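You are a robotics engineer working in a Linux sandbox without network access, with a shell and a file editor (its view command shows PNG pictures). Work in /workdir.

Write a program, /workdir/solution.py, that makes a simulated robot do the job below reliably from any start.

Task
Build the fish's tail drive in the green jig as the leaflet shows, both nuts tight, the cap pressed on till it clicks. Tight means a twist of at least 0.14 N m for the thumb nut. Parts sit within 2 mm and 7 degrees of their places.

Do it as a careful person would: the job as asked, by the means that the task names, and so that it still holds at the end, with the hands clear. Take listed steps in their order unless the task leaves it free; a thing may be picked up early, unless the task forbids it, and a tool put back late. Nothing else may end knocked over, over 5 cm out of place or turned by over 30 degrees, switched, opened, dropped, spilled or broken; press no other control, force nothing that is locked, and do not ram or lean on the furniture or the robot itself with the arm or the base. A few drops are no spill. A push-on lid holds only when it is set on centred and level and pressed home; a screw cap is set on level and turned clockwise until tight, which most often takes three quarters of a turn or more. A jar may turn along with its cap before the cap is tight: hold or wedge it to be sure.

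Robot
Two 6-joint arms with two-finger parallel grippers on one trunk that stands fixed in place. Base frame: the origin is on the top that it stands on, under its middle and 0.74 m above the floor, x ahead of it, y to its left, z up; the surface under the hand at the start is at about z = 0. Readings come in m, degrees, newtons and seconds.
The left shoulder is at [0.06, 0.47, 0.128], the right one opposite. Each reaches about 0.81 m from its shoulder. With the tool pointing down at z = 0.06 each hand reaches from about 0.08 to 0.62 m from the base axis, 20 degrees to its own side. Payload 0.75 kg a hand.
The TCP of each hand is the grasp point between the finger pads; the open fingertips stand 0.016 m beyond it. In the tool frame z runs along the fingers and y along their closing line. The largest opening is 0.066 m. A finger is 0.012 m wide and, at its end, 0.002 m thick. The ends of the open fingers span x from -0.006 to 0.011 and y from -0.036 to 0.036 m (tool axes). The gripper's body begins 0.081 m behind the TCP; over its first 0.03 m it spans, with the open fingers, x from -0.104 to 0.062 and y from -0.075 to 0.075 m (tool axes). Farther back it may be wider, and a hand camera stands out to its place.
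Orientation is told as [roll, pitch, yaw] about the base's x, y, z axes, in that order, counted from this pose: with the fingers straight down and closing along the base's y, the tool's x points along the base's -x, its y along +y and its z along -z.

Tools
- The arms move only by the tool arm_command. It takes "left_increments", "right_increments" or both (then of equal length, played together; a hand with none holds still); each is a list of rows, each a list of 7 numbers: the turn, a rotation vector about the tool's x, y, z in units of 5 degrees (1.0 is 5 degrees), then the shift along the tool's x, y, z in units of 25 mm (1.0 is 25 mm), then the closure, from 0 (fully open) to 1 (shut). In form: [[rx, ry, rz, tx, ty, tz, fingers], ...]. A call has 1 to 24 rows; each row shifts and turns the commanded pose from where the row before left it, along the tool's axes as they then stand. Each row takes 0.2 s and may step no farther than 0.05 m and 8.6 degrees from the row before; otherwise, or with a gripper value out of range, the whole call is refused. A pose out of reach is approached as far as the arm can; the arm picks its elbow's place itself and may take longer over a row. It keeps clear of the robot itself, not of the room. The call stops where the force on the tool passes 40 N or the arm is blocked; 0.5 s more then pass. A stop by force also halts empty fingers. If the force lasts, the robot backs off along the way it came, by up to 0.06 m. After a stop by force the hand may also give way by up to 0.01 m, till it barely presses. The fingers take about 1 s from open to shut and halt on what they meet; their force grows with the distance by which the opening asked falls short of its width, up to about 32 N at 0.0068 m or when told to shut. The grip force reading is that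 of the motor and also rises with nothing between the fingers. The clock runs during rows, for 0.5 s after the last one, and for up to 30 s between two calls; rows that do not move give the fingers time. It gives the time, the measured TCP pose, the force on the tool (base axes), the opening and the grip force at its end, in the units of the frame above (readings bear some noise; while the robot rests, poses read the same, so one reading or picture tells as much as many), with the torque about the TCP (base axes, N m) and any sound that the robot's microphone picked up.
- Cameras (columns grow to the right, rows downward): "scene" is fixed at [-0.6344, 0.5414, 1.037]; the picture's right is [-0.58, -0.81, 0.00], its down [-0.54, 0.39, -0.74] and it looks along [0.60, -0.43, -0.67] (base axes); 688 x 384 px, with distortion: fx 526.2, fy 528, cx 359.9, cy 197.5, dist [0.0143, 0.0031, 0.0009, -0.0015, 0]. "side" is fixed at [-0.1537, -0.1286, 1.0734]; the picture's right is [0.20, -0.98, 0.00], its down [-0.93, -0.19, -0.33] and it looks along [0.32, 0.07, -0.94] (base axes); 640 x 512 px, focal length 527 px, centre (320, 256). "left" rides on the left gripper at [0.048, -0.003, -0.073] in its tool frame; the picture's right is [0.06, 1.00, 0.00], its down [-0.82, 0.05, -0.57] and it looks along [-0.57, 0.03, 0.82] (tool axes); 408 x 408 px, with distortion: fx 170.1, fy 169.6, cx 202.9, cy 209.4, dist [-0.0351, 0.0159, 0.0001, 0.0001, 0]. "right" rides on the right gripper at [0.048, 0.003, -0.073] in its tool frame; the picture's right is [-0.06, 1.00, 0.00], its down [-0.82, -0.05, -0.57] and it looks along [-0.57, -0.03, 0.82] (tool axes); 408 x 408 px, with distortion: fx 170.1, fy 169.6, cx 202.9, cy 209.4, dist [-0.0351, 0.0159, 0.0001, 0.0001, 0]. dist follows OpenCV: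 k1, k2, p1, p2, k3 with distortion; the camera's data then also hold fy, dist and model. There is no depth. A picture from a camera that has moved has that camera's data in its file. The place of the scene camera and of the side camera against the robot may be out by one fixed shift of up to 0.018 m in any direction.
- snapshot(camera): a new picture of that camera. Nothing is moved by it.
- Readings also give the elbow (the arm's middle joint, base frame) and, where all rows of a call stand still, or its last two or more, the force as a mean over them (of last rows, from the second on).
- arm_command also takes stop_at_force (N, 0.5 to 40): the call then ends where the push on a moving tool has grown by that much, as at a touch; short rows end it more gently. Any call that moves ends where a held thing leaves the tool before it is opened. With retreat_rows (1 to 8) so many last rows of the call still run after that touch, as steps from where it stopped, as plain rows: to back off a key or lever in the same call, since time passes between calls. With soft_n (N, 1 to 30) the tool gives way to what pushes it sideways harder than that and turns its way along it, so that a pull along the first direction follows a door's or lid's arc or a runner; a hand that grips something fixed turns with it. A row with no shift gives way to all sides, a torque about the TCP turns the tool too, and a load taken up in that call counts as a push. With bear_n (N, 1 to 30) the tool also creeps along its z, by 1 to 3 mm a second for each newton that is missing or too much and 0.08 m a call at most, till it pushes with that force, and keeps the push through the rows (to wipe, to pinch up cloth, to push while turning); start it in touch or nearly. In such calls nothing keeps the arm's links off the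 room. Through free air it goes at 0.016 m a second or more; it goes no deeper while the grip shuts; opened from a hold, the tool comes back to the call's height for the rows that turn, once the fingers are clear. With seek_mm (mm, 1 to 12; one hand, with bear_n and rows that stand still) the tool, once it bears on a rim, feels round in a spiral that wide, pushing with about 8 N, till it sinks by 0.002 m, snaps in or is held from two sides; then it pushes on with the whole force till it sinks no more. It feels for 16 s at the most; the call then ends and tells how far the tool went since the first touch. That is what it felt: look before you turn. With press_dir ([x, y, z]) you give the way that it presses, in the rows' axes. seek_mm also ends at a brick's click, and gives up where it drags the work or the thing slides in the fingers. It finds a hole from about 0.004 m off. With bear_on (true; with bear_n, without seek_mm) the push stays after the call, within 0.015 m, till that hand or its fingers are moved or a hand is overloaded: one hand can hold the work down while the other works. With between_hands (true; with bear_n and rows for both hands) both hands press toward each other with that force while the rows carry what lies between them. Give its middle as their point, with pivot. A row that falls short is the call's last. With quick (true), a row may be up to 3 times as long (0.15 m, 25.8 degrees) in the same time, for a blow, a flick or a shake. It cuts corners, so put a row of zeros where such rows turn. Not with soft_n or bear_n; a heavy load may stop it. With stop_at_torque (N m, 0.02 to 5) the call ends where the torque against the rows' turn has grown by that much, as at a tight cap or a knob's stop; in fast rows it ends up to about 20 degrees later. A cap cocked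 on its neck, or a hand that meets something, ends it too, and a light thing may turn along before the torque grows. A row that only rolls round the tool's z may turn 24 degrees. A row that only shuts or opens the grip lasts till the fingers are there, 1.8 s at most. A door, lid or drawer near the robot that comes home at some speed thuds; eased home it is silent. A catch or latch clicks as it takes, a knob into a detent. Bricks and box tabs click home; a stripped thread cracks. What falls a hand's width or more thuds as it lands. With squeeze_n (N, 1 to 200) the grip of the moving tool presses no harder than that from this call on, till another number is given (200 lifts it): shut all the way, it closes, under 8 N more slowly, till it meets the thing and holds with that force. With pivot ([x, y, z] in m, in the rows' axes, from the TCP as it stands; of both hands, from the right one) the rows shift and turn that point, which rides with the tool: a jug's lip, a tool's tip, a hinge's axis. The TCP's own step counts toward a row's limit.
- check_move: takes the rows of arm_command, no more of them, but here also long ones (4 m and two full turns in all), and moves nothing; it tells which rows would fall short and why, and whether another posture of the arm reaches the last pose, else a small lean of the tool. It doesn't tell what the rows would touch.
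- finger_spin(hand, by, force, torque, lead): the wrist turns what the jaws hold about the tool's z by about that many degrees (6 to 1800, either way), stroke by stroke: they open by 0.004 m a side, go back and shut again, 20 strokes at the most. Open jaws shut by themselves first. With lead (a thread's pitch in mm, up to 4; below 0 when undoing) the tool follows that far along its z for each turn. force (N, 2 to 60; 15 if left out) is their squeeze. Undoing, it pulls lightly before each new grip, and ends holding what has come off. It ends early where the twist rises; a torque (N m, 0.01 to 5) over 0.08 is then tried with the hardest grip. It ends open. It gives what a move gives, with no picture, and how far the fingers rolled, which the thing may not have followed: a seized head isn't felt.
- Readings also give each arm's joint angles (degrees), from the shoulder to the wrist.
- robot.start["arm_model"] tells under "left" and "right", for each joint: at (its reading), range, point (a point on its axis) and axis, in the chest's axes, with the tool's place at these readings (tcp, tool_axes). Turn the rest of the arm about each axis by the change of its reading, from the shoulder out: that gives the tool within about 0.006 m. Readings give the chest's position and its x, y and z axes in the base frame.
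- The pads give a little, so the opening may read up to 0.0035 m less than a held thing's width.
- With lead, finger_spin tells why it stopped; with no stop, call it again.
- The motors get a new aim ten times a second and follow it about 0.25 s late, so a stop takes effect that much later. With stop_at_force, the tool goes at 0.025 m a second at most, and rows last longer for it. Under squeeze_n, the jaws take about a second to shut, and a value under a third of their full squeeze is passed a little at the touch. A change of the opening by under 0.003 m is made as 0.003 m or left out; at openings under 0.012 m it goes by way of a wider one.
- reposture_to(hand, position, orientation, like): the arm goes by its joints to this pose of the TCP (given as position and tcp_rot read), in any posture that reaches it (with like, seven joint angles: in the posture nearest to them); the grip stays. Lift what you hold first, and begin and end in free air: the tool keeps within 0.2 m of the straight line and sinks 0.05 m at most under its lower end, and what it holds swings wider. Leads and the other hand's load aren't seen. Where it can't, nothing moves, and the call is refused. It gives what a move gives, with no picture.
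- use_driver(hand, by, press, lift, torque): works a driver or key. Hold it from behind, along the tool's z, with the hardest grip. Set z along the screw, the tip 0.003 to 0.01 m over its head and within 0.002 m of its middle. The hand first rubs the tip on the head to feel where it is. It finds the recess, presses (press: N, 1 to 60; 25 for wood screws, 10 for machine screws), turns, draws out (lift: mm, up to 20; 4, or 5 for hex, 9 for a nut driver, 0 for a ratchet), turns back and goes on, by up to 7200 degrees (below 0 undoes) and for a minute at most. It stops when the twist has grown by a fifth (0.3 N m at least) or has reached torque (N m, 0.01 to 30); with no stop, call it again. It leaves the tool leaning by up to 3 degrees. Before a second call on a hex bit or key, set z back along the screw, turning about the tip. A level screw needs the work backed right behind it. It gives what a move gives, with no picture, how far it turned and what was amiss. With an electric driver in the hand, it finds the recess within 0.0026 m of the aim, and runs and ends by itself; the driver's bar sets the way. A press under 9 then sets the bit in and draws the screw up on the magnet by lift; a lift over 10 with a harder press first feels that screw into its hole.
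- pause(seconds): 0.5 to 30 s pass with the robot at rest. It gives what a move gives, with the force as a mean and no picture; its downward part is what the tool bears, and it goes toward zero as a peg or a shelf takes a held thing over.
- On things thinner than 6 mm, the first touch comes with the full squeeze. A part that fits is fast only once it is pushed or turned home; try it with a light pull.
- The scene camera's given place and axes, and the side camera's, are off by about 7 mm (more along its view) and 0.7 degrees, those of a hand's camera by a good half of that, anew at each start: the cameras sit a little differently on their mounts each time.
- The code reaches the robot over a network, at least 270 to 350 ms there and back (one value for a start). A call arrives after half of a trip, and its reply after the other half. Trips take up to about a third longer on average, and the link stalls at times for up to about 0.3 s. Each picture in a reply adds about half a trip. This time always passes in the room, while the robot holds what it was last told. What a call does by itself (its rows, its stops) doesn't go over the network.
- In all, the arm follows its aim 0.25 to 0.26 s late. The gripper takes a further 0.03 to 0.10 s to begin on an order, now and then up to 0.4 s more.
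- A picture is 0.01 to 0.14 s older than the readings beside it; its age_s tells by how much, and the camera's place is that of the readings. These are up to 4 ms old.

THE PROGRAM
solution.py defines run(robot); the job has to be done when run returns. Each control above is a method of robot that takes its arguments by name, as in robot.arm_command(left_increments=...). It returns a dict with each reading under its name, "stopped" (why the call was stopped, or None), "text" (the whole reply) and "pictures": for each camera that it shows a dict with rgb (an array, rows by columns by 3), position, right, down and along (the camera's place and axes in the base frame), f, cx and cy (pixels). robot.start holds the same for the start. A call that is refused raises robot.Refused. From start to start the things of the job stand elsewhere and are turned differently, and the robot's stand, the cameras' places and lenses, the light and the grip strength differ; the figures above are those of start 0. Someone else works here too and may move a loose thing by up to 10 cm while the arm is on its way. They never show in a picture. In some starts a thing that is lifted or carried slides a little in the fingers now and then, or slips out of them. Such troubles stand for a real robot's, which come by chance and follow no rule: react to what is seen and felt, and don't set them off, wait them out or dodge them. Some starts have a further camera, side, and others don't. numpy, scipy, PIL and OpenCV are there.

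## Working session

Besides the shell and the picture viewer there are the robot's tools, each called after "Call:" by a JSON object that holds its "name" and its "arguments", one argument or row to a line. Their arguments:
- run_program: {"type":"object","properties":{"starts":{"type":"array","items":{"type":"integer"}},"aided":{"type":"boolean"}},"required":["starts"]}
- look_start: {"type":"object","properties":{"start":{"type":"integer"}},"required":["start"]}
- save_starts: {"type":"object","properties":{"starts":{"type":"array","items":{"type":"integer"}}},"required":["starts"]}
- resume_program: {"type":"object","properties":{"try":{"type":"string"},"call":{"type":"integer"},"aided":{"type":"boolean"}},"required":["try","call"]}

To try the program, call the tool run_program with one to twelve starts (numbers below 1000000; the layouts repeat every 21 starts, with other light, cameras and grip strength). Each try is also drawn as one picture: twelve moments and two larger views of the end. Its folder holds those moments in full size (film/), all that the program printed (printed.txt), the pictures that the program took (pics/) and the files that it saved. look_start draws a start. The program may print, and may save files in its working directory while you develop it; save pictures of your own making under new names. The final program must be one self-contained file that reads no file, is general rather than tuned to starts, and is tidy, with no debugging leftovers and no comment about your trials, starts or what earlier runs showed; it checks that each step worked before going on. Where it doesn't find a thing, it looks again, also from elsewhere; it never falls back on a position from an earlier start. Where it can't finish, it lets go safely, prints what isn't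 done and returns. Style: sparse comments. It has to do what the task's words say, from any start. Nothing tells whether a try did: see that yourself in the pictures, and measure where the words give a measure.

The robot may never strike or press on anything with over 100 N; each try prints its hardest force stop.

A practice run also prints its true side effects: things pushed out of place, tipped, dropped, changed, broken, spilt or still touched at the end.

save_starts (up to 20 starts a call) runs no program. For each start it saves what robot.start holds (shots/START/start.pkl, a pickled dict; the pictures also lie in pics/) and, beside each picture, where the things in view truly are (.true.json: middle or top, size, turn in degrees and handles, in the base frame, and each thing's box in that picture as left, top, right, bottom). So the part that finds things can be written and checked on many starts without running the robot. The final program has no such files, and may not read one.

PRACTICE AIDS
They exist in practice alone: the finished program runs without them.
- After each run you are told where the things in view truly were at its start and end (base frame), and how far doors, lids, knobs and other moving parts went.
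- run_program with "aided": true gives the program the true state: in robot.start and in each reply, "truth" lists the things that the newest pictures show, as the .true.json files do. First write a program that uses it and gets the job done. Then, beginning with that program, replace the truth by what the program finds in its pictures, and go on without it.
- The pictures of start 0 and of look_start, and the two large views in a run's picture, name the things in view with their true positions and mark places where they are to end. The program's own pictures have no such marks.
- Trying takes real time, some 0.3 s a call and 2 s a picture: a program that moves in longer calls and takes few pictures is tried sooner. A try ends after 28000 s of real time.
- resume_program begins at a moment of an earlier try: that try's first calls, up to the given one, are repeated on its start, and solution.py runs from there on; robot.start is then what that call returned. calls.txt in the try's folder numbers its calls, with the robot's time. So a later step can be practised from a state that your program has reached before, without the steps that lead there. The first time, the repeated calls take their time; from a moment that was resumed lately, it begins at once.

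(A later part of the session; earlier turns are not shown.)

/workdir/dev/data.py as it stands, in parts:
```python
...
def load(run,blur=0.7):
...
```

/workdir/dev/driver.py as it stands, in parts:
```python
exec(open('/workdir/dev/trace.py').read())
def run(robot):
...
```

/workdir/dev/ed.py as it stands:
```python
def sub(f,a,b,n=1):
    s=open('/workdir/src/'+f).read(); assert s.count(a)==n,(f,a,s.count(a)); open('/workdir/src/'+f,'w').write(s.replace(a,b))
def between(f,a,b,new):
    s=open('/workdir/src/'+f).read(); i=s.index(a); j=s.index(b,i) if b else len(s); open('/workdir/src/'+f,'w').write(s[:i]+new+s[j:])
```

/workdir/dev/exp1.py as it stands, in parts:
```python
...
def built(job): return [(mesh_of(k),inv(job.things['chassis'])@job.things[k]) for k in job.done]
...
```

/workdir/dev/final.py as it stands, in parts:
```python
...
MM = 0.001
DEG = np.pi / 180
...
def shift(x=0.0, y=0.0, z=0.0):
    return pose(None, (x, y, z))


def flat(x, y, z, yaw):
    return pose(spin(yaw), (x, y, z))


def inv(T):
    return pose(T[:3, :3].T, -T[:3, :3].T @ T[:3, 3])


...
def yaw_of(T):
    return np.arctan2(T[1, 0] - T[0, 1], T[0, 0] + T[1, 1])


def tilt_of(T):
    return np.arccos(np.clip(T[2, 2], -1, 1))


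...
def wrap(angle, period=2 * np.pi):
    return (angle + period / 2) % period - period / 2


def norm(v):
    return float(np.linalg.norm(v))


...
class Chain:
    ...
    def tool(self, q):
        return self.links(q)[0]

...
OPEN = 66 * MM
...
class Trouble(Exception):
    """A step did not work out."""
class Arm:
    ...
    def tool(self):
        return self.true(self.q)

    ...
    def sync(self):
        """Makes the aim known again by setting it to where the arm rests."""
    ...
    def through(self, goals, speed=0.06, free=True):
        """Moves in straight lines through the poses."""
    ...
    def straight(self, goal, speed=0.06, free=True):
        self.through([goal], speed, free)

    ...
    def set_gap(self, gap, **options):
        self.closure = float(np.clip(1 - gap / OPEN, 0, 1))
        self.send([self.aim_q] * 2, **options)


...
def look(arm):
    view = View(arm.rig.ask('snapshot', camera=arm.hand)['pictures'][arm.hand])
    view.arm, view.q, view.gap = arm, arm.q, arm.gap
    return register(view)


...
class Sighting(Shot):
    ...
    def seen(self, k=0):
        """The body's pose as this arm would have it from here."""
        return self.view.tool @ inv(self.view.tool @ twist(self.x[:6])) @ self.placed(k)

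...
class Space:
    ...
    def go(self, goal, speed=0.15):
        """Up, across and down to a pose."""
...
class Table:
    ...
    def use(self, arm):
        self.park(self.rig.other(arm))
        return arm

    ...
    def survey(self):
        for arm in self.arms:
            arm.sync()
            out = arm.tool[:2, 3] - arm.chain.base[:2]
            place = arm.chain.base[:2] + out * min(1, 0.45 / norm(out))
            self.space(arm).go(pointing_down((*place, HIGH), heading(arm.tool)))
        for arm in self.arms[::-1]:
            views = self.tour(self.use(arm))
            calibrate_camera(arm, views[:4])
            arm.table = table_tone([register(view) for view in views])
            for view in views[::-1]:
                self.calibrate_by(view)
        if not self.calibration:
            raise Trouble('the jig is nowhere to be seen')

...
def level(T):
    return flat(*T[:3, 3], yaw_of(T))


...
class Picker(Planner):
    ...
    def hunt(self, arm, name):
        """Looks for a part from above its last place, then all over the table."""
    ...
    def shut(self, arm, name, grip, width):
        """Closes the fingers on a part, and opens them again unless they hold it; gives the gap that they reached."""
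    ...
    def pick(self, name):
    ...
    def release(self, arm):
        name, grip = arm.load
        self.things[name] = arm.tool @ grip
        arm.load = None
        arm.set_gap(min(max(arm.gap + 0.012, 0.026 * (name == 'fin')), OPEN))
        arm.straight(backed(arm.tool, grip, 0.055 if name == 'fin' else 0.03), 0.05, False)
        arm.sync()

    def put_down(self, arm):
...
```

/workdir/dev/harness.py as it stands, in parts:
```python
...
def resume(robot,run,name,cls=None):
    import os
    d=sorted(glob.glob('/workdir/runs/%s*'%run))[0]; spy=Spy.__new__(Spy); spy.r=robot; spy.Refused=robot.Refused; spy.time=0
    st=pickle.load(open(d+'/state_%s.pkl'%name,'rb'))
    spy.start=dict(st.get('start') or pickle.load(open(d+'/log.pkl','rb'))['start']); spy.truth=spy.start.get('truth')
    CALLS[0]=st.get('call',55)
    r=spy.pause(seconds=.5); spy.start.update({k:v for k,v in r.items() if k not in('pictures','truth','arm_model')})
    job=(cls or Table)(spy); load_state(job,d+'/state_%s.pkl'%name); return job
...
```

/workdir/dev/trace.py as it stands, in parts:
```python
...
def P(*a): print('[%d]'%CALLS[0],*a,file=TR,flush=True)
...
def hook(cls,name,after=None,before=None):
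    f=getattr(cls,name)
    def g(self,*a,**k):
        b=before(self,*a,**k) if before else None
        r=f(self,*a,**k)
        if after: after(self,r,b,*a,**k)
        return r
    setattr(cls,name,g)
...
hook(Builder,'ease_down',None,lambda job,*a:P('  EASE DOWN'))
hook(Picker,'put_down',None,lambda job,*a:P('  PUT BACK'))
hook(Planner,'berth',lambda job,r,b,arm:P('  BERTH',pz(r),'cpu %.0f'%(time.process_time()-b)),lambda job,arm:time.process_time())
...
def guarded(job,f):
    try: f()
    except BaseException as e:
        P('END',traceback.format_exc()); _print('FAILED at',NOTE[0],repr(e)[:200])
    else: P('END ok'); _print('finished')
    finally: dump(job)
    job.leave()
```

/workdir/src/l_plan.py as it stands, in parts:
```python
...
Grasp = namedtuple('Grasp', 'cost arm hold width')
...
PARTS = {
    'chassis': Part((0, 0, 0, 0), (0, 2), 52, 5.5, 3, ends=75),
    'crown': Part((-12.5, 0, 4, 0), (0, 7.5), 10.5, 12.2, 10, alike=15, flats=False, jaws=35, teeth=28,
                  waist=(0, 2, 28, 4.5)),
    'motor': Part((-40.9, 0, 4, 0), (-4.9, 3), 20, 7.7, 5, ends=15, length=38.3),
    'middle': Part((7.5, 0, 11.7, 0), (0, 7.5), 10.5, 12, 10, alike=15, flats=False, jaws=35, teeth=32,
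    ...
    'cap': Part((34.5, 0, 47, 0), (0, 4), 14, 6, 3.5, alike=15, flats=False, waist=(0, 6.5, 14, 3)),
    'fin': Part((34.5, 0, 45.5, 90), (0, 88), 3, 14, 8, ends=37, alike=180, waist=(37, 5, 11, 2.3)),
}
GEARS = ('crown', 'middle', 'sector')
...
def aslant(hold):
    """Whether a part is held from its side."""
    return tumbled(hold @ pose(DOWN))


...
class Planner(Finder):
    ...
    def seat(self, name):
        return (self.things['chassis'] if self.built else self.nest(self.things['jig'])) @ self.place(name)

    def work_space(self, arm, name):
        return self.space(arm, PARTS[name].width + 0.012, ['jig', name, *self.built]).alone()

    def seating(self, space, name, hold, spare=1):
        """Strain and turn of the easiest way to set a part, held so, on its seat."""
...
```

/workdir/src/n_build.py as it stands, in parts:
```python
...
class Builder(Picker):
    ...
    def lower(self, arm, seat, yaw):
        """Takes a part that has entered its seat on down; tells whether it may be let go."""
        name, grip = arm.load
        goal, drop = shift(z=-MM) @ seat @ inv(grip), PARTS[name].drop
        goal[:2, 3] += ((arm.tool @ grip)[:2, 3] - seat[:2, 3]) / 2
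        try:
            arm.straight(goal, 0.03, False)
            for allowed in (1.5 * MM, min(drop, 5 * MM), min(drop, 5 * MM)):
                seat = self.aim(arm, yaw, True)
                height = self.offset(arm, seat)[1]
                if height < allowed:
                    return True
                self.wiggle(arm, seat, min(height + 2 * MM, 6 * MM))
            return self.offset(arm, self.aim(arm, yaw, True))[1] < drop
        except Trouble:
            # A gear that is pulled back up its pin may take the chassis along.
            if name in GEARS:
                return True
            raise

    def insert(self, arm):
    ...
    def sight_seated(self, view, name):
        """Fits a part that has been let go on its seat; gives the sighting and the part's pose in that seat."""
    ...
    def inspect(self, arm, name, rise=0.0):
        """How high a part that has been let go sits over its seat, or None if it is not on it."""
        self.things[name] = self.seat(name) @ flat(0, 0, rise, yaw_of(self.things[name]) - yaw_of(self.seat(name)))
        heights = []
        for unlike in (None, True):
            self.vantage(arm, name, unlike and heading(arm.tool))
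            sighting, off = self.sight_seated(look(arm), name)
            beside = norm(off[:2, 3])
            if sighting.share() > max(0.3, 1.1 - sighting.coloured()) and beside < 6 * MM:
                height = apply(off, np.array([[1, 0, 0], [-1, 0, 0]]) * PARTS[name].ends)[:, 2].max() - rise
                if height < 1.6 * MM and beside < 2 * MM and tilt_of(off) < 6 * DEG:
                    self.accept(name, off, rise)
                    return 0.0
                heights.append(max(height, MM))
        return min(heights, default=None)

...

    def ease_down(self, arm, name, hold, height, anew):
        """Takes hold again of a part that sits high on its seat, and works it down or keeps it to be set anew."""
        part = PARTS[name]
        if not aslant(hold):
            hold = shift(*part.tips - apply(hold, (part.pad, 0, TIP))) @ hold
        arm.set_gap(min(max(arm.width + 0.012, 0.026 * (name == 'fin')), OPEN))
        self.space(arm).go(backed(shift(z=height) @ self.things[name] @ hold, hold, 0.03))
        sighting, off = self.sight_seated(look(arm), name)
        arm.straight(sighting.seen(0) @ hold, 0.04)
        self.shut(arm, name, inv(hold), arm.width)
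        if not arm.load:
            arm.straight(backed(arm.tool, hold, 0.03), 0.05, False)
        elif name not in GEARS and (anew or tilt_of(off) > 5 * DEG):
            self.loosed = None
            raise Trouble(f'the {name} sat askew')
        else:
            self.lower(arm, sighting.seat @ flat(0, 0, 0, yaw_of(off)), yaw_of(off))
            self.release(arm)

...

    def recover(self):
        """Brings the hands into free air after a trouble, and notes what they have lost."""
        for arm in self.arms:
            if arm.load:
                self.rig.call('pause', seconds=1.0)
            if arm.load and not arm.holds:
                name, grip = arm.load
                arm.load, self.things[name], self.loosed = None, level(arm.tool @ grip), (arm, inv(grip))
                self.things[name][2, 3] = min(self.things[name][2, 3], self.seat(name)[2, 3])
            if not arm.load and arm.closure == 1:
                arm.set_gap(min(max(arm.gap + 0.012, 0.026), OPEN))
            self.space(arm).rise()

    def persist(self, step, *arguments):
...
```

View /workdir/v/a.jpg

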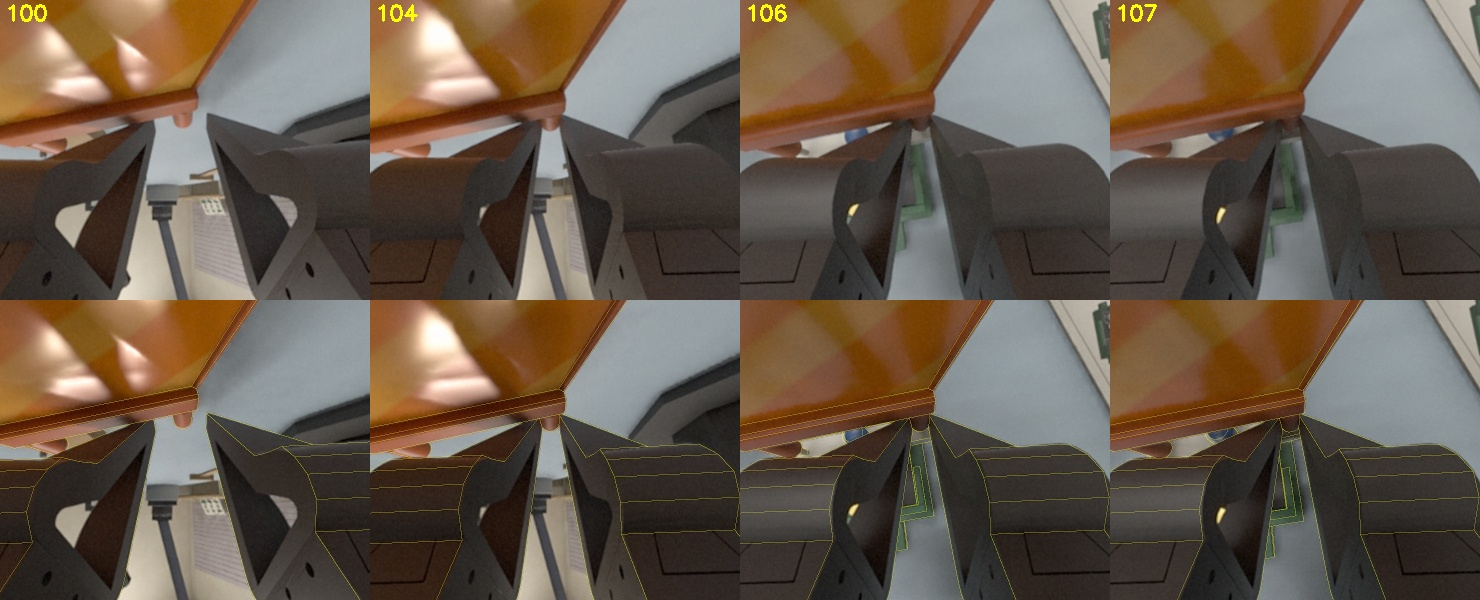

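```bash
cd /workdir; cat > /tmp/e9.py <<'E'
exec(open('/workdir/dev/ed.py').read())
between('n_build.py',"    def ease_down(","    def recover(",'''    def regrasp(self, name):
        """The best grasp, in the seat's frame, on a part that is on its seat."""
        part, options = PARTS[name], []
        for arm in self.arms:
            space = self.work_space(arm, name)
            for yaw, lean in itertools.product((0, np.pi), np.array([0, 10, -10, 20, -20, 30, -30]) * DEG):
                cost, turned = self.seating(space, name, part.hold(yaw, lean))
                hold = flat(0, 0, 0, turned) @ part.hold(yaw, lean)
                options.append(Grasp(cost + (lean / (20 * DEG)) ** 2, arm, hold, part.width))
        return min(options, key=cost_of)

    def ease_down(self, name, height, anew):
        """Takes hold again of a part that is not right on its seat, and works it down or keeps it to be set anew."""
        _, arm, hold, width = self.regrasp(name)
        self.use(arm).sync()
        arm.set_gap(0.045 if name == 'fin' else min(width + 0.012, OPEN))
        self.space(arm).go(shift(z=height + (0.06 if name == 'fin' else 0.03)) @ self.seat(name) @ hold)
        sighting, off = self.sight_seated(look(arm), name)
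        yaw = yaw_of(off) - wrap(yaw_of(off), PARTS[name].alike)
        hold = flat(0, 0, 0, -yaw) @ hold
        arm.through([shift(z=0.025) @ sighting.seen(0) @ hold, sighting.seen(0) @ hold], 0.04)
        self.shut(arm, name, inv(hold), width)
        if not arm.load:
            arm.straight(shift(z=0.03) @ arm.tool, 0.05, False)
        elif anew and name not in GEARS:
            self.loosed = None
            raise Trouble(f'the {name} sat askew')
        else:
            self.lower(arm, sighting.seat @ flat(0, 0, 0, yaw), yaw)
            self.let_go(arm)

    def let_go(self, arm):
        """Releases a seated part; one on the shaft first turns that to the middle of its swing."""
        name, grip = arm.load
        if name in ('arm', 'fin') and abs(self.swing) > 2 * DEG and not aslant(grip):
            shaft = arm.tool @ grip
            arm.straight(shaft @ flat(0, 0, 0, -self.swing) @ inv(grip), 0.02, False)
            self.swing = 0.0
        self.loosed = arm
        self.release(arm)

    def settle(self, name):
        """Sees to it that a part that was let go over its seat is right down."""
        for anew in (False, True):
            height = self.inspect(self.loosed, name)
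            if not height:
                return
            self.ease_down(name, height, anew)
        raise Trouble(f'the {name} was not right down')

    def install(self, name):
        if not self.loosed:
            arm = next((arm for arm in self.arms if arm.load), None) or self.pick(name)
            if not self.insert(arm):
                self.put_down(arm)
                raise Trouble(f'the {name} has to be taken anew')
            self.let_go(arm)
        if norm((self.things.setdefault(name, self.seat(name)) - self.seat(name))[:2, 3]) < 0.01:
            self.settle(name)
        if name not in self.built:
            self.hunt(self.loosed, name)
        self.loosed = None
        if name not in self.built:
            raise Trouble(f'the {name} fell beside its seat')
        self.spoilt = []

''')
sub('n_build.py',"level(arm.tool @ grip), (arm, inv(grip))","level(arm.tool @ grip), arm")
sub('n_build.py',"""                if height < 1.6 * MM and beside < 2 * MM and tilt_of(off) < 6 * DEG:
""","""                centred = name != 'fin' or abs(wrap(self.swing + yaw_of(off), np.pi)) < 4.5 * DEG
                if height < 1.6 * MM and beside < 2 * MM and tilt_of(off) < (3 if name == 'fin' else 6) * DEG and centred:
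""")
sub('n_build.py',"""        self.things[name] = self.seat(name) @ flat(0, 0, rise, yaw_of(self.things[name]) - yaw_of(self.seat(name)))
        heights = []
""","""        self.things[name] = self.seat(name) @ flat(0, 0, rise, yaw_of(self.things[name]) - yaw_of(self.seat(name)))
        self.use(arm)
        heights = []
""")
sub('n_build.py',"""        self.use(arm)
        heights = []
""","""        heights = []
""")
sub('l_plan.py',"waist=(37, 5, 11, 2.3)","waist=(37, 3.5, 11, 2.3)")
sub('n_build.py',"""        goal, drop = shift(z=-MM) @ seat @ inv(grip), PARTS[name].drop
""","""        # Fingers that hold a part from its side would meet the seat before the part does.
        short = 4 * MM * aslant(grip)
        goal, drop = shift(z=short - MM) @ seat @ inv(grip), PARTS[name].drop
""")
sub('n_build.py',"                if height < allowed:\n","                if height < allowed + short:\n")
E
python /tmp/e9.py; python dev/lint.py | tail -3; python - <<'E'
s=open('/workdir/dev/trace.py').read()
s=s.replace("hook(Picker,'put_down'","hook(Builder,'let_go',None,lambda job,arm:P('  LET GO swing %.1f'%(job.swing/DEG)))\nhook(Picker,'put_down'")
open('/workdir/dev/trace.py','w').write(s)
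E
grep STATE runs/067_start267/trace.txt | tail -3
cat > solution.py <<'E'
exec(open('/workdir/dev/trace.py').read())
def run(robot):
    job=resume(robot,'067_start267','pressed',Fitter)
    def f():
        job.persist(job.install,'fin')
        # swing test: grip, turn the shaft off centre, let go; the check has to bring it back
        job.built.pop('fin'); job.loosed=job.arms[1]
        lg=job.let_go
        def off(arm):
            job.let_go=lg
            arm.straight(arm.tool@arm.load[1]@flat(0,0,0,12*DEG)@inv(arm.load[1]),.02,False); P('turned',arm.twist,arm.force); job.swing+=12*DEG; job.loosed=arm; job.release(arm)
        job.let_go=off
        job.ease_down('fin',0,False)
        job.persist(job.install,'fin')
    guarded(job,f)
E
```

```text
unknown attrs {'cost', 'astype'}
never used ['force']
long lines [752, 1237, 1300, 1716, 1938, 1961, 1965, 2063, 2215, 2450] lines 2739
[635] STATE cap call 635 t=1347
[652] STATE pressed call 652 t=1380
[719] STATE fin call 719 t=1580
```

Call:
{"name": "resume_program", "arguments": {
  "try": "067_start267",
  "call": 652,
  "aided": true
}}

```text
start 267: the program ran to its end; ended at 3148 s after 492 calls; force stops 0; side effects: none; picture: runs/068_start267/film.png
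truly, at the start (base frame, m): drive chassis middle [0.173, 0.26, 0.024], turned 105.0 degrees; drive motor middle [0.24, -0.059, 0.008], turned -85.0 degrees; crown gear middle [0.106, 0.126, 0.008], turned 156.0 degrees; middle gear middle [0.049, 0.09, 0.008], turned -156.0 degrees; sector gear middle [0.315, -0.115, 0.017], turned 40.0 degrees; gear bridge middle [0.065, -0.27, 0.015], turned -71.0 degrees; fin arm middle [0.316, 0.022, 0.011], turned -148.0 degrees; tail fin middle [0.314, -0.432, 0.017], turned 28.0 degrees; thumb nut middle [0.186, -0.195, 0.008], turned 21.0 degrees; thumb nut middle [0.318, -0.217, 0.008], turned 78.0 degrees; shaft cap middle [0.411, -0.366, 0.007], turned 89.0 degrees; leaflet middle [0.49, -0.037, 0.133], turned -87.0 degrees; fin stand middle [0.317, -0.355, 0.012], turned -50.0 degrees; bridge rest middle [0.066, -0.272, 0.006], turned -71.0 degrees
truly, at the end (base frame, m): drive chassis middle [0.165, -0.05, 0.034], turned -90.0 degrees; drive motor middle [0.165, -0.009, 0.022], turned -90.0 degrees; crown gear middle [0.165, -0.037, 0.022], turned 146.0 degrees; middle gear middle [0.165, -0.057, 0.03], turned -167.0 degrees; sector gear middle [0.164, -0.081, 0.047], turned -75.0 degrees; gear bridge middle [0.165, -0.049, 0.042], turned -91.0 degrees; fin arm middle [0.164, -0.081, 0.059], turned 105.0 degrees; tail fin middle [0.16, -0.062, 0.136], turned 105.0 degrees; thumb nut middle [0.165, 0.021, 0.053], turned 22.0 degrees; thumb nut middle [0.165, -0.121, 0.053], turned 121.0 degrees; shaft cap middle [0.164, -0.081, 0.063], turned 155.0 degrees; fin stand middle [0.319, -0.355, 0.012], turned -50.0 degrees; bridge rest middle [0.066, -0.272, 0.006], turned -71.0 degrees
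the fin was not right down; trying again
the fin was not right down; trying again
the fin was not right down; trying again
the fin was not right down; trying again
the fin was not right down; trying again
the fin was not right down; trying again
the fin was not right down; trying again
the fin was not right down; trying again
the fin was not right down; trying again
the fin was not right down; trying again
the fin was not right down; trying again
the fin was not right down; trying again
FAILED at install fin Trouble('it did not work out in twelve tries')
```

```bash
cd /workdir; cut -c1-200 runs/068_start267/trace.txt | sed -n '9,62p'
```

```text
[672]  loose fin pic 5 share 0.48 moved [-0.7  0.   0.2 -0.1  0.4  0. ] [ 265.9 -365.9   12.9] yaw -52.2 tilt 87.6 TRUTH [ 315. -433.] yaw 110 tilt 86 z [-12.  48.]
[676]  held fin pic 6 share 0.52 change [-0.9 -1.5  2.2 -0.   1.8 -1.3 -0.4] gap 10.4 TRUTH [ 318. -435.] yaw 111 tilt 87 z [13. 72.]
[681]   OFFER [0. 0.]
[682]  works fin pic 7 shares [0.68 0.61 0.76 0.  ] tool [-2.8 -1.3  0.   0.3  0.1 -0.3] first [-0.1  0.3  0.1 -0.2 -0.4 -0.5 -0.8] off [-3.4 -2.3 20.8 -0.3 -0.5  0.2]
[683]    offset [ 1.3 18.6] xy [0.2 1.2] F [ 0.3 -0.4  1. ]
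[685]    offset [ 2.1 16.5] xy [-1.2 -1.5] F [-1.2 -1.8 -0.6]
[687]    offset [ 3.  15.1] xy [-1.2 -2.4] F [-1.8  0.6 -1.1]
[689]  works fin pic 8 shares [0.61 0.32 0.28 0.69] tool [-3.3 -2.2  1.   0.7 -0.2  0. ] first [ 0.1  0.1 -0.3 -0.8 -0.2 -0.3 -0.7] off [-0.2  0.4  9.8 -1.3  0.6  0.9]
[689]    offset [ 1.  10.1] xy [-0.3  0.4] F [-1.2 -1.4 -2.1]
[691]  works fin pic 9 shares [ 0.7   0.49 -0.23  0.87] tool [-1.8 -0.8  0.3  0.6 -0.3 -0.1] first [ 0.  -0.  -0.2 -0.2 -0.3 -0.3 -0.8] off [ 0.4  0.9  5.7 -0.4 -0.5  2.1]
[691]    offset [2.2 6. ] xy [0.3 0.9] F [0.6 0.1 0.2]
[691]    WIGGLE
[694]  works fin pic 10 shares [0.59 0.42 0.62 0.  ] tool [-2.2 -1.7  0.2  0.4 -0.3  0.2] first [ 0.1  0.9 -0.5 -0.3 -0.5 -1.4 -0.8] off [-0.   2.   1.1 -0.2 -0.6 -1.1]
[694]    offset [2.7 1.5] xy [-0.1  2. ] F [-0.4  0.4  1.5]
[694]   LET GO swing 0.7
[702]  seated fin pic 11 shares [0.79 0.72 0.84 0.96] tool [ 1.2 -0.2  0.5 -0.1 -0.7 -0.1] col 0.99 off [ 0.9  0.3  2.1 -7.   0.5 -0.5] TRUTH [170. -66.] yaw 179 tilt 12 z [ 50. 224.]
[706]    ?? MOVED fin [171. -65. 136.] [164. -65. 137.] tilt 12
[707]  seated fin pic 12 shares [0.29 0.56 0.58 0.48] tool [-0.2 -0.7  0.4 -0.2 -0.2 -0.1] col 0.15 off [-2.5  0.7  3.7  0.2 -9.8 -0.3] TRUTH [164. -65.] yaw 178 tilt 12 z [ 53. 220.]
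[707]  CHECK fin 0.0024285290064828277 TRUTH [164. -65.] yaw 178 tilt 12 z [ 53. 220.]
[707]   EASE DOWN
[710]  seated fin pic 13 shares [0.46 0.69 0.69 0.32] tool [ 0.  -0.4 -0.  -0.1 -0.1  0.1] col 0.23 off [-1.8  0.9  5.1  0.3  1.3  0.4] TRUTH [164. -65.] yaw 178 tilt 12 z [ 53. 220.]
[711]    ?? MOVED fin [164. -65. 137.] [165. -57. 135.] tilt 17
[711]    ?? MOVED cap [165. -84.  62.] [165. -80.  62.] tilt 9
[712]    ?? MOVED fin [165. -57. 135.] [165. -64. 136.] tilt 13
[714]    ?? MOVED fin [165. -64. 136.] [165. -57. 135.] tilt 17
[714]   SHUT FAILED gap 0.0
[715]    ?? MOVED fin [165. -57. 135.] [165. -64. 136.] tilt 13
[720]  seated fin pic 14 shares [0.81 0.73 0.84 0.93] tool [ 0.5 -0.5  0.5 -0.3 -0.3 -0. ] col 0.99 off [ 0.5  1.   1.  -9.1 -2.4 -2.4] TRUTH [165. -64.] yaw 180 tilt 13 z [ 55. 218.]
[725]  seated fin pic 15 shares [0.31 0.53 0.67 0.18] tool [-0.  -0.5  0.4 -0.1 -0.2 -0.1] col 0.18 off [-0.2 -0.5  0.1 -0.7  0.1 -0.1] TRUTH [165. -64.] yaw 180 tilt 13 z [ 55. 218.]
[725]  CHECK fin 0.002714053639974413 TRUTH [165. -64.] yaw 180 tilt 13 z [ 55. 218.]
[725]   EASE DOWN
[728]  seated fin pic 16 shares [0.39 0.69 0.65 0.57] tool [-0.2 -0.8  0.2 -0.2 -0.   0.1] col 0.22 off [-0.8  0.8  4.2  0.4  0.3  0.1] TRUTH [165. -64.] yaw 180 tilt 13 z [ 55. 218.]
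[729]    ?? MOVED fin [165. -64. 136.] [165. -56. 135.] tilt 17
[730]    ?? MOVED fin [165. -56. 135.] [166. -64. 136.] tilt 13
[732]    ?? MOVED fin [166. -64. 136.] [166. -56. 135.] tilt 17
[732]   SHUT FAILED gap 0.0
[733]    ?? MOVED fin [166. -56. 135.] [166. -64. 136.] tilt 13
[733] PRINT the fin was not right down; trying again
[734] ==== install fin t=1635 cpu 79 mem 232
[739]  seated fin pic 17 shares [0.71 0.71 0.82 0.93] tool [ 1.1 -1.   0.5 -0.2 -0.6 -0. ] col 0.98 off [ 0.5  0.6 -1.6 -6.9  0.5  0.1] TRUTH [166. -64.] yaw 180 tilt 13 z [ 54. 219.]
[744]  seated fin pic 18 shares [0.35 0.51 0.66 0.29] tool [ 0.2 -0.8  0.5 -0.2 -0.  -0.1] col 0.20 off [-0.   0.7 -1.1 -0.1 -0.1  0.8] TRUTH [166. -64.] yaw 180 tilt 13 z [ 54. 219.]
[744]  CHECK fin 0.001 TRUTH [166. -64.] yaw 180 tilt 13 z [ 54. 219.]
[744]   EASE DOWN
[747]  seated fin pic 19 shares [0.42 0.7  0.66 0.48] tool [-0.  -0.5  0.2 -0.2 -0.1  0. ] col 0.22 off [-0.6  0.9  0.1  0.7  0.2  0.6] TRUTH [166. -64.] yaw 180 tilt 13 z [ 54. 219.]
[748]    ?? MOVED arm [166. -83.  58.] [165. -79.  58.] tilt 12
[748]    ?? MOVED fin [166. -64. 136.] [166. -56. 135.] tilt 17
[749]    ?? MOVED fin [166. -56. 135.] [167. -64. 136.] tilt 13
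[751]    ?? MOVED fin [167. -64. 136.] [167. -56. 135.] tilt 17
[751]   SHUT FAILED gap 0.0
[752]    ?? MOVED fin [167. -56. 135.] [167. -63. 136.] tilt 13
[758]  seated fin pic 20 shares [0.8  0.72 0.85 0.91] tool [ 0.5 -0.5  0.2 -0.1 -0.3 -0. ] col 0.99 off [ 0.8  0.9  1.2 -9.2 -1.3 -1.7] TRUTH [167. -64.] yaw 179 tilt 13 z [ 53. 220.]
[763]  seated fin pic 21 shares [0.24 0.53 0.53 0.24] tool [ 0.2 -0.6  0.5 -0.1 -0.3  0. ] col 0.14 off [ -1.1   1.1   3.3   0.6 -11.7   0.9] TRUTH [167. -64.] yaw 179 tilt 13 z [ 53. 220.]
[763]  CHECK fin 0.0021440416491855666 TRUTH [167. -64.] yaw 179 tilt 13 z [ 53. 220.]
[763]   EASE DOWN
```

```bash
cd /workdir; ls; wc -l src/*.py; cat solution.py; ls runs | tail -5
```

```text
dev
pics
runs
shots
solution.py
src
start0
tab.py
v
   100 src/a_geom.py
   117 src/b_mesh.py
   196 src/c_parts.py
   254 src/d_fit.py
   133 src/e_search.py
    78 src/f_chain.py
   227 src/g_arm.py
   207 src/h_sight.py
   144 src/i_space.py
   117 src/j_survey.py
   178 src/k_find.py
   216 src/l_plan.py
   307 src/m_pick.py
   279 src/n_build.py
   186 src/o_fasten.py
  2739 total
exec(open('/workdir/dev/trace.py').read())
def run(robot):
    job=resume(robot,'067_start267','pressed',Fitter)
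    def f():
        job.persist(job.install,'fin')
        # swing test: grip, turn the shaft off centre, let go; the check has to bring it back
        job.built.pop('fin'); job.loosed=job.arms[1]
        lg=job.let_go
        def off(arm):
            job.let_go=lg
            arm.straight(arm.tool@arm.load[1]@flat(0,0,0,12*DEG)@inv(arm.load[1]),.02,False); P('turned',arm.twist,arm.force); job.swing+=12*DEG; job.loosed=arm; job.release(arm)
        job.let_go=off
        job.ease_down('fin',0,False)
        job.persist(job.install,'fin')
    guarded(job,f)
065_start270
065_start278
066_start267
067_start267
068_start267
```

```bash
cd /workdir; cat src/n_build.py
```

```text
# ---------------------------------------------------------------- placing

NUDGES = [(0, 0), (0, 0), (1, 0), (-1, 0), (0, 0), (0, 1), (0, -1), (2, 0), (-2, 0)]


class Builder(Picker):
    """Sets parts in their places."""

    def works(self, without=None):
        """What is built so far: the jig, the chassis with its fixed parts, and those that swing on it."""
        jig = Body(MESH['jig'], self.things['jig'])
        built = {name: T for name, T in self.built.items() if name != without}
        if not built:
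            return [jig]
        chassis = Body([(MESH[kind(name)], T) for name, T in built.items() if name not in SWINGING],
                       self.things['chassis'], doubt(0.5, 0.3, 0.15, 0.3))
        if 'sector' not in built:
            return [jig, chassis]
        shaft = PARTS['sector'].seat
        swinging = [(MESH[name], inv(shaft) @ T) for name, T in built.items() if name in SWINGING]
        return [jig, chassis, Body(swinging, shaft @ flat(0, 0, 0, self.swing), doubt(0.2, 0.4, 0.5, 2.5), on=chassis)]

    def sight_works(self, view, bodies, name):
        """Fits a body and the works; gives the sighting and the seat of that part as the arm has it now."""
        sighting = Sighting(view, bodies, len(bodies), doubt(1.5, 1.5, 0.4, 0.4), scales=(3, 2, 1))
        if len(bodies) == 2:
            return sighting, self.nest(sighting.seen(1))
        if len(bodies) == 4 and sighting.share(3) > 0.3:
            self.swing = wrap(yaw_of(sighting.seen(3)) - yaw_of(sighting.seen(2)))
        return sighting, sighting.seen(2) @ self.place(name)

    def aim(self, arm, yaw, entered=False):
        """Looks at the held part and the works; gives the pose that the part has to reach."""
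        self.keep_hold(arm)
        (name, grip), view = arm.load, look(arm)
        sighting, seat = self.sight_works(view, [in_hand(name, grip, 0.6)] + self.works(), name)
        slid = None if entered else self.slid(sighting)
        if slid is not None:
            sighting, seat = self.sight_works(view, [in_hand(name, slid, 0.6)] + self.works(), name)
        arm.load = name, sighting.placed(0)
        return seat @ flat(0, 0, 0, yaw)

    def offset(self, arm, seat):
        """How far the held part is beside its seat, and over it, at the worse end."""
        name, grip = arm.load
        ends = np.array([[1, 0, 0], [-1, 0, 0]]) * PARTS[name].ends
        off = apply(arm.tool @ grip, ends) - apply(seat, ends)
        return np.linalg.norm(off[:, :2], axis=1).max(), off[:, 2].max()

    def wiggle(self, arm, seat, depth):
        """Turns and shifts the held part to and fro about its seat while it is let down by that depth."""
        name, grip = arm.load
        angle = min(1.2 * MM / max(PARTS[name].ends, MM), 3.5 * DEG)
        there = shift(z=self.offset(arm, seat)[1] - depth) @ seat
        figure = [(0, 0, 1), (0, 0, -1), (1, 0, 0), (-1, 0, 0), (0, 1, 0), (0, -1, 0),
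                  (1, 0, 1), (-1, 0, -1), (0, 0, 0)]
        arm.dither([there @ flat(1.2 * MM * x, 1.2 * MM * y, 0, angle * yaw) @ inv(grip) for x, y, yaw in figure])

    def offer(self, arm, yaw, nudge, seek):
        """Lets the part down into the mouth of its seat; gives the seat if it has entered."""
        part = PARTS[arm.load[0]]
        seat = self.aim(arm, yaw)
        nudge = shift(*spin(heading(arm.tool)) @ nudge)
        goal = nudge @ seat @ inv(arm.load[1])
        for tries_left in (2, 1, 0):
            arm.straight(shift(z=part.entry + 3 * MM) @ goal, 0.03)
            if self.offset(arm, nudge @ seat)[0] < 0.7 * MM or not tries_left:
                break
            arm.straight(shift(z=part.entry + 7 * MM) @ goal)
        arm.straight(shift(z=part.entry - 3.5 * MM) @ goal, 0.02, False)
        for remedy in ['wiggle'] * part.flats + ['seek'] * seek + [None]:
            if part.ends:
                seat = self.aim(arm, yaw)
            if self.offset(arm, seat)[1] < part.entry - 1.8 * MM:
                return seat
            if remedy == 'wiggle':
                back = (nudge @ seat - arm.tool @ arm.load[1])[:2, 3]
                self.wiggle(arm, shift(*back.clip(-2 * MM, 2 * MM)) @ nudge @ seat, 3.5 * MM)
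            elif remedy == 'seek':
                arm.feel(bear_n=3, seek_mm=3)
        return None

    def lower(self, arm, seat, yaw):
        """Takes a part that has entered its seat on down; tells whether it may be let go."""
        name, grip = arm.load
        # Fingers that hold a part from its side would meet the seat before the part does.
        short = 4 * MM * aslant(grip)
        goal, drop = shift(z=short - MM) @ seat @ inv(grip), PARTS[name].drop
        goal[:2, 3] += ((arm.tool @ grip)[:2, 3] - seat[:2, 3]) / 2
        try:
            arm.straight(goal, 0.03, False)
            for allowed in (1.5 * MM, min(drop, 5 * MM), min(drop, 5 * MM)):
                seat = self.aim(arm, yaw, True)
                height = self.offset(arm, seat)[1]
                if height < allowed + short:
                    return True
                self.wiggle(arm, seat, min(height + 2 * MM, 6 * MM))
            return self.offset(arm, self.aim(arm, yaw, True))[1] < drop
        except Trouble:
            # A gear that is pulled back up its pin may take the chassis along.
            if name in GEARS:
                return True
            raise

    def insert(self, arm):
        name, grip = arm.load
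        part = PARTS[name]
        options = (self.seating(self.work_space(arm, name), name, inv(grip), spare) for spare in (1, 0))
        yaw = next((yaw for cost, yaw in options if cost < np.inf), None)
        if yaw is None or not seatable(name, grip, arm.width):
            return False
        over = shift(z=part.entry + part.over + 9 * MM) @ self.seat(name) @ flat(0, 0, 0, yaw)
        self.space(arm).go(over @ inv(grip))
        for attempt, (x, y) in enumerate(NUDGES):
            # Feeling round on top of a tall pin can tip the chassis, so there it comes last.
            seek = bool(part.seat[2, 3] + part.entry < 0.03 or attempt > 3 and not part.ends)
            seat = self.offer(arm, yaw, np.array([x, y, 0]) * MM, seek)
            if seat is not None and self.lower(arm, seat, yaw):
                return True
            arm.straight(shift(z=max(over[2, 3] - (arm.tool @ arm.load[1])[2, 3], 4 * MM)) @ arm.tool, 0.03, False)
            arm.sync()
        return False

    def vantage(self, arm, name, unlike=None):
        """Brings the hand to where its camera sees a seat aslant, from beside the chassis if it can."""
        seat, space, options = self.seat(name), self.space(arm, 0.05).alone(), [(np.inf, None)]
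        for back, height in ((0.03, 0.06), (0.06, 0.07), (0.09, 0.08), (0, 0.07), (0.05, 0.15)):
            for angle in np.arange(0, 360, 30) * DEG:
                yaw = yaw_of(self.things['jig']) + angle
                T = pointing_down(seat[:3, 3] + height * UP, yaw) @ shift(back)
                q = arm.joints(T)
                if q is not None and (unlike is None or abs(wrap(yaw - unlike)) > 40 * DEG):
                    options.append((strain(space, T) + 1.5 * np.cos(angle) ** 2 + 0.3 * abs(q[5] - arm.q[5]), T))
            if min(option[0] for option in options) < 2.5:
                break
        goal = min(options, key=cost_of)[1]
        if goal is not None:
            self.space(arm).rise()
            arm.set_gap(0.05)
            self.space(arm).go(goal)

    def sight_seated(self, view, name):
        """Fits a part that has been let go on its seat; gives the sighting and the part's pose in that seat."""
        def fitted(z, sigma, pitch=0):
            T = place @ flat(0, 0, z, yaw) @ pose(turn([0, pitch * DEG, 0]))
            body = Body(MESH[kind(name)], T, sigma, on=works[len(works) > 1])
            sighting, sighting.seat = self.sight_works(view, [body] + works, name)
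            return phased(sighting, name)

        part, works = PARTS[name], self.works(name)
        yaw = wrap(yaw_of(self.things[name]) - yaw_of(self.seat(name)))
        place = self.place(name) if len(works) > 1 else inv(self.things['jig']) @ self.seat(name)
        best = likeliest([fitted(z, doubt(0.5 if part.ends else 0.25, 2.5, 1, 3))
                          for z in (self.things[name][2, 3] - self.seat(name)[2, 3], part.entry / 2)])
        off = inv(best.seat) @ best.seen(0)
        if best.share() < 0.4 or tilt_of(off) > 1.5 * DEG or off[2, 3] > 1.5 * MM:
            pitch = min(part.entry / (2 * max(part.ends, 0.015)) / DEG, 12)
            askew = likeliest([fitted(part.entry * 0.6, doubt(2, 4, 8, 6), k * pitch) for k in (-1, 0, 1)])
            if Match.lead(*matches([askew, best])) > 0.3:
                best = askew
        return best, inv(best.seat) @ best.seen(0)

    def inspect(self, arm, name, rise=0.0):
        """How high a part that has been let go sits over its seat, or None if it is not on it."""
        self.things[name] = self.seat(name) @ flat(0, 0, rise, yaw_of(self.things[name]) - yaw_of(self.seat(name)))
        heights = []
        for unlike in (None, True):
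            self.vantage(arm, name, unlike and heading(arm.tool))
            sighting, off = self.sight_seated(look(arm), name)
            beside = norm(off[:2, 3])
            if sighting.share() > max(0.3, 1.1 - sighting.coloured()) and beside < 6 * MM:
                height = apply(off, np.array([[1, 0, 0], [-1, 0, 0]]) * PARTS[name].ends)[:, 2].max() - rise
                centred = name != 'fin' or abs(wrap(self.swing + yaw_of(off), np.pi)) < 4.5 * DEG
                if height < 1.6 * MM and beside < 2 * MM and tilt_of(off) < (3 if name == 'fin' else 6) * DEG and centred:
                    self.accept(name, off, rise)
                    return 0.0
                heights.append(max(height, MM))
        return min(heights, default=None)

    def accept(self, name, off, rise):
        if name == 'chassis':
            self.things[name] = self.nest(self.things['jig']) @ flat(*off[:2, 3], 0, yaw_of(off))
            self.built[name] = np.eye(4)
            return
        if name in ('sector', 'arm'):
            self.swing += wrap(yaw_of(off), np.pi)
        yaw = yaw_of(off) * bool(PARTS[name].teeth)
        self.built[name] = PARTS[name].seat @ flat(0, 0, rise, yaw)
        self.things[name] = self.seat(name) @ flat(0, 0, rise, yaw)

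    def regrasp(self, name):
        """The best grasp, in the seat's frame, on a part that is on its seat."""
        part, options = PARTS[name], []
        for arm in self.arms:
            space = self.work_space(arm, name)
            for yaw, lean in itertools.product((0, np.pi), np.array([0, 10, -10, 20, -20, 30, -30]) * DEG):
                cost, turned = self.seating(space, name, part.hold(yaw, lean))
                hold = flat(0, 0, 0, turned) @ part.hold(yaw, lean)
                options.append(Grasp(cost + (lean / (20 * DEG)) ** 2, arm, hold, part.width))
        return min(options, key=cost_of)

    def ease_down(self, name, height, anew):
        """Takes hold again of a part that is not right on its seat, and works it down or keeps it to be set anew."""
        _, arm, hold, width = self.regrasp(name)
        self.use(arm).sync()
        arm.set_gap(0.045 if name == 'fin' else min(width + 0.012, OPEN))
        self.space(arm).go(shift(z=height + (0.06 if name == 'fin' else 0.03)) @ self.seat(name) @ hold)
        sighting, off = self.sight_seated(look(arm), name)
        yaw = yaw_of(off) - wrap(yaw_of(off), PARTS[name].alike)
        hold = flat(0, 0, 0, -yaw) @ hold
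        arm.through([shift(z=0.025) @ sighting.seen(0) @ hold, sighting.seen(0) @ hold], 0.04)
        self.shut(arm, name, inv(hold), width)
        if not arm.load:
            arm.straight(shift(z=0.03) @ arm.tool, 0.05, False)
        elif anew and name not in GEARS:
            self.loosed = None
            raise Trouble(f'the {name} sat askew')
        else:
            self.lower(arm, sighting.seat @ flat(0, 0, 0, yaw), yaw)
            self.let_go(arm)

    def let_go(self, arm):
        """Releases a seated part; one on the shaft first turns that to the middle of its swing."""
        name, grip = arm.load
        if name in ('arm', 'fin') and abs(self.swing) > 2 * DEG and not aslant(grip):
            shaft = arm.tool @ grip
            arm.straight(shaft @ flat(0, 0, 0, -self.swing) @ inv(grip), 0.02, False)
            self.swing = 0.0
        self.loosed = arm
        self.release(arm)

    def settle(self, name):
        """Sees to it that a part that was let go over its seat is right down."""
        for anew in (False, True):
            height = self.inspect(self.loosed, name)
            if not height:
                return
            self.ease_down(name, height, anew)
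        raise Trouble(f'the {name} was not right down')

    def install(self, name):
        if not self.loosed:
            arm = next((arm for arm in self.arms if arm.load), None) or self.pick(name)
            if not self.insert(arm):
                self.put_down(arm)
                raise Trouble(f'the {name} has to be taken anew')
            self.let_go(arm)
        if norm((self.things.setdefault(name, self.seat(name)) - self.seat(name))[:2, 3]) < 0.01:
            self.settle(name)
        if name not in self.built:
            self.hunt(self.loosed, name)
        self.loosed = None
        if name not in self.built:
            raise Trouble(f'the {name} fell beside its seat')
        self.spoilt = []

    def recover(self):
        """Brings the hands into free air after a trouble, and notes what they have lost."""
        for arm in self.arms:
            if arm.load:
                self.rig.call('pause', seconds=1.0)
            if arm.load and not arm.holds:
                name, grip = arm.load
                arm.load, self.things[name], self.loosed = None, level(arm.tool @ grip), arm
                self.things[name][2, 3] = min(self.things[name][2, 3], self.seat(name)[2, 3])
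            if not arm.load and arm.closure == 1:
                arm.set_gap(min(max(arm.gap + 0.012, 0.026), OPEN))
            self.space(arm).rise()

    def persist(self, step, *arguments):
        for _ in range(12):
            try:
                self.recover()
                return step(*arguments)
            except Trouble as trouble:
                print(f'{trouble}; trying again')
        raise Trouble('it did not work out in twelve tries')
```

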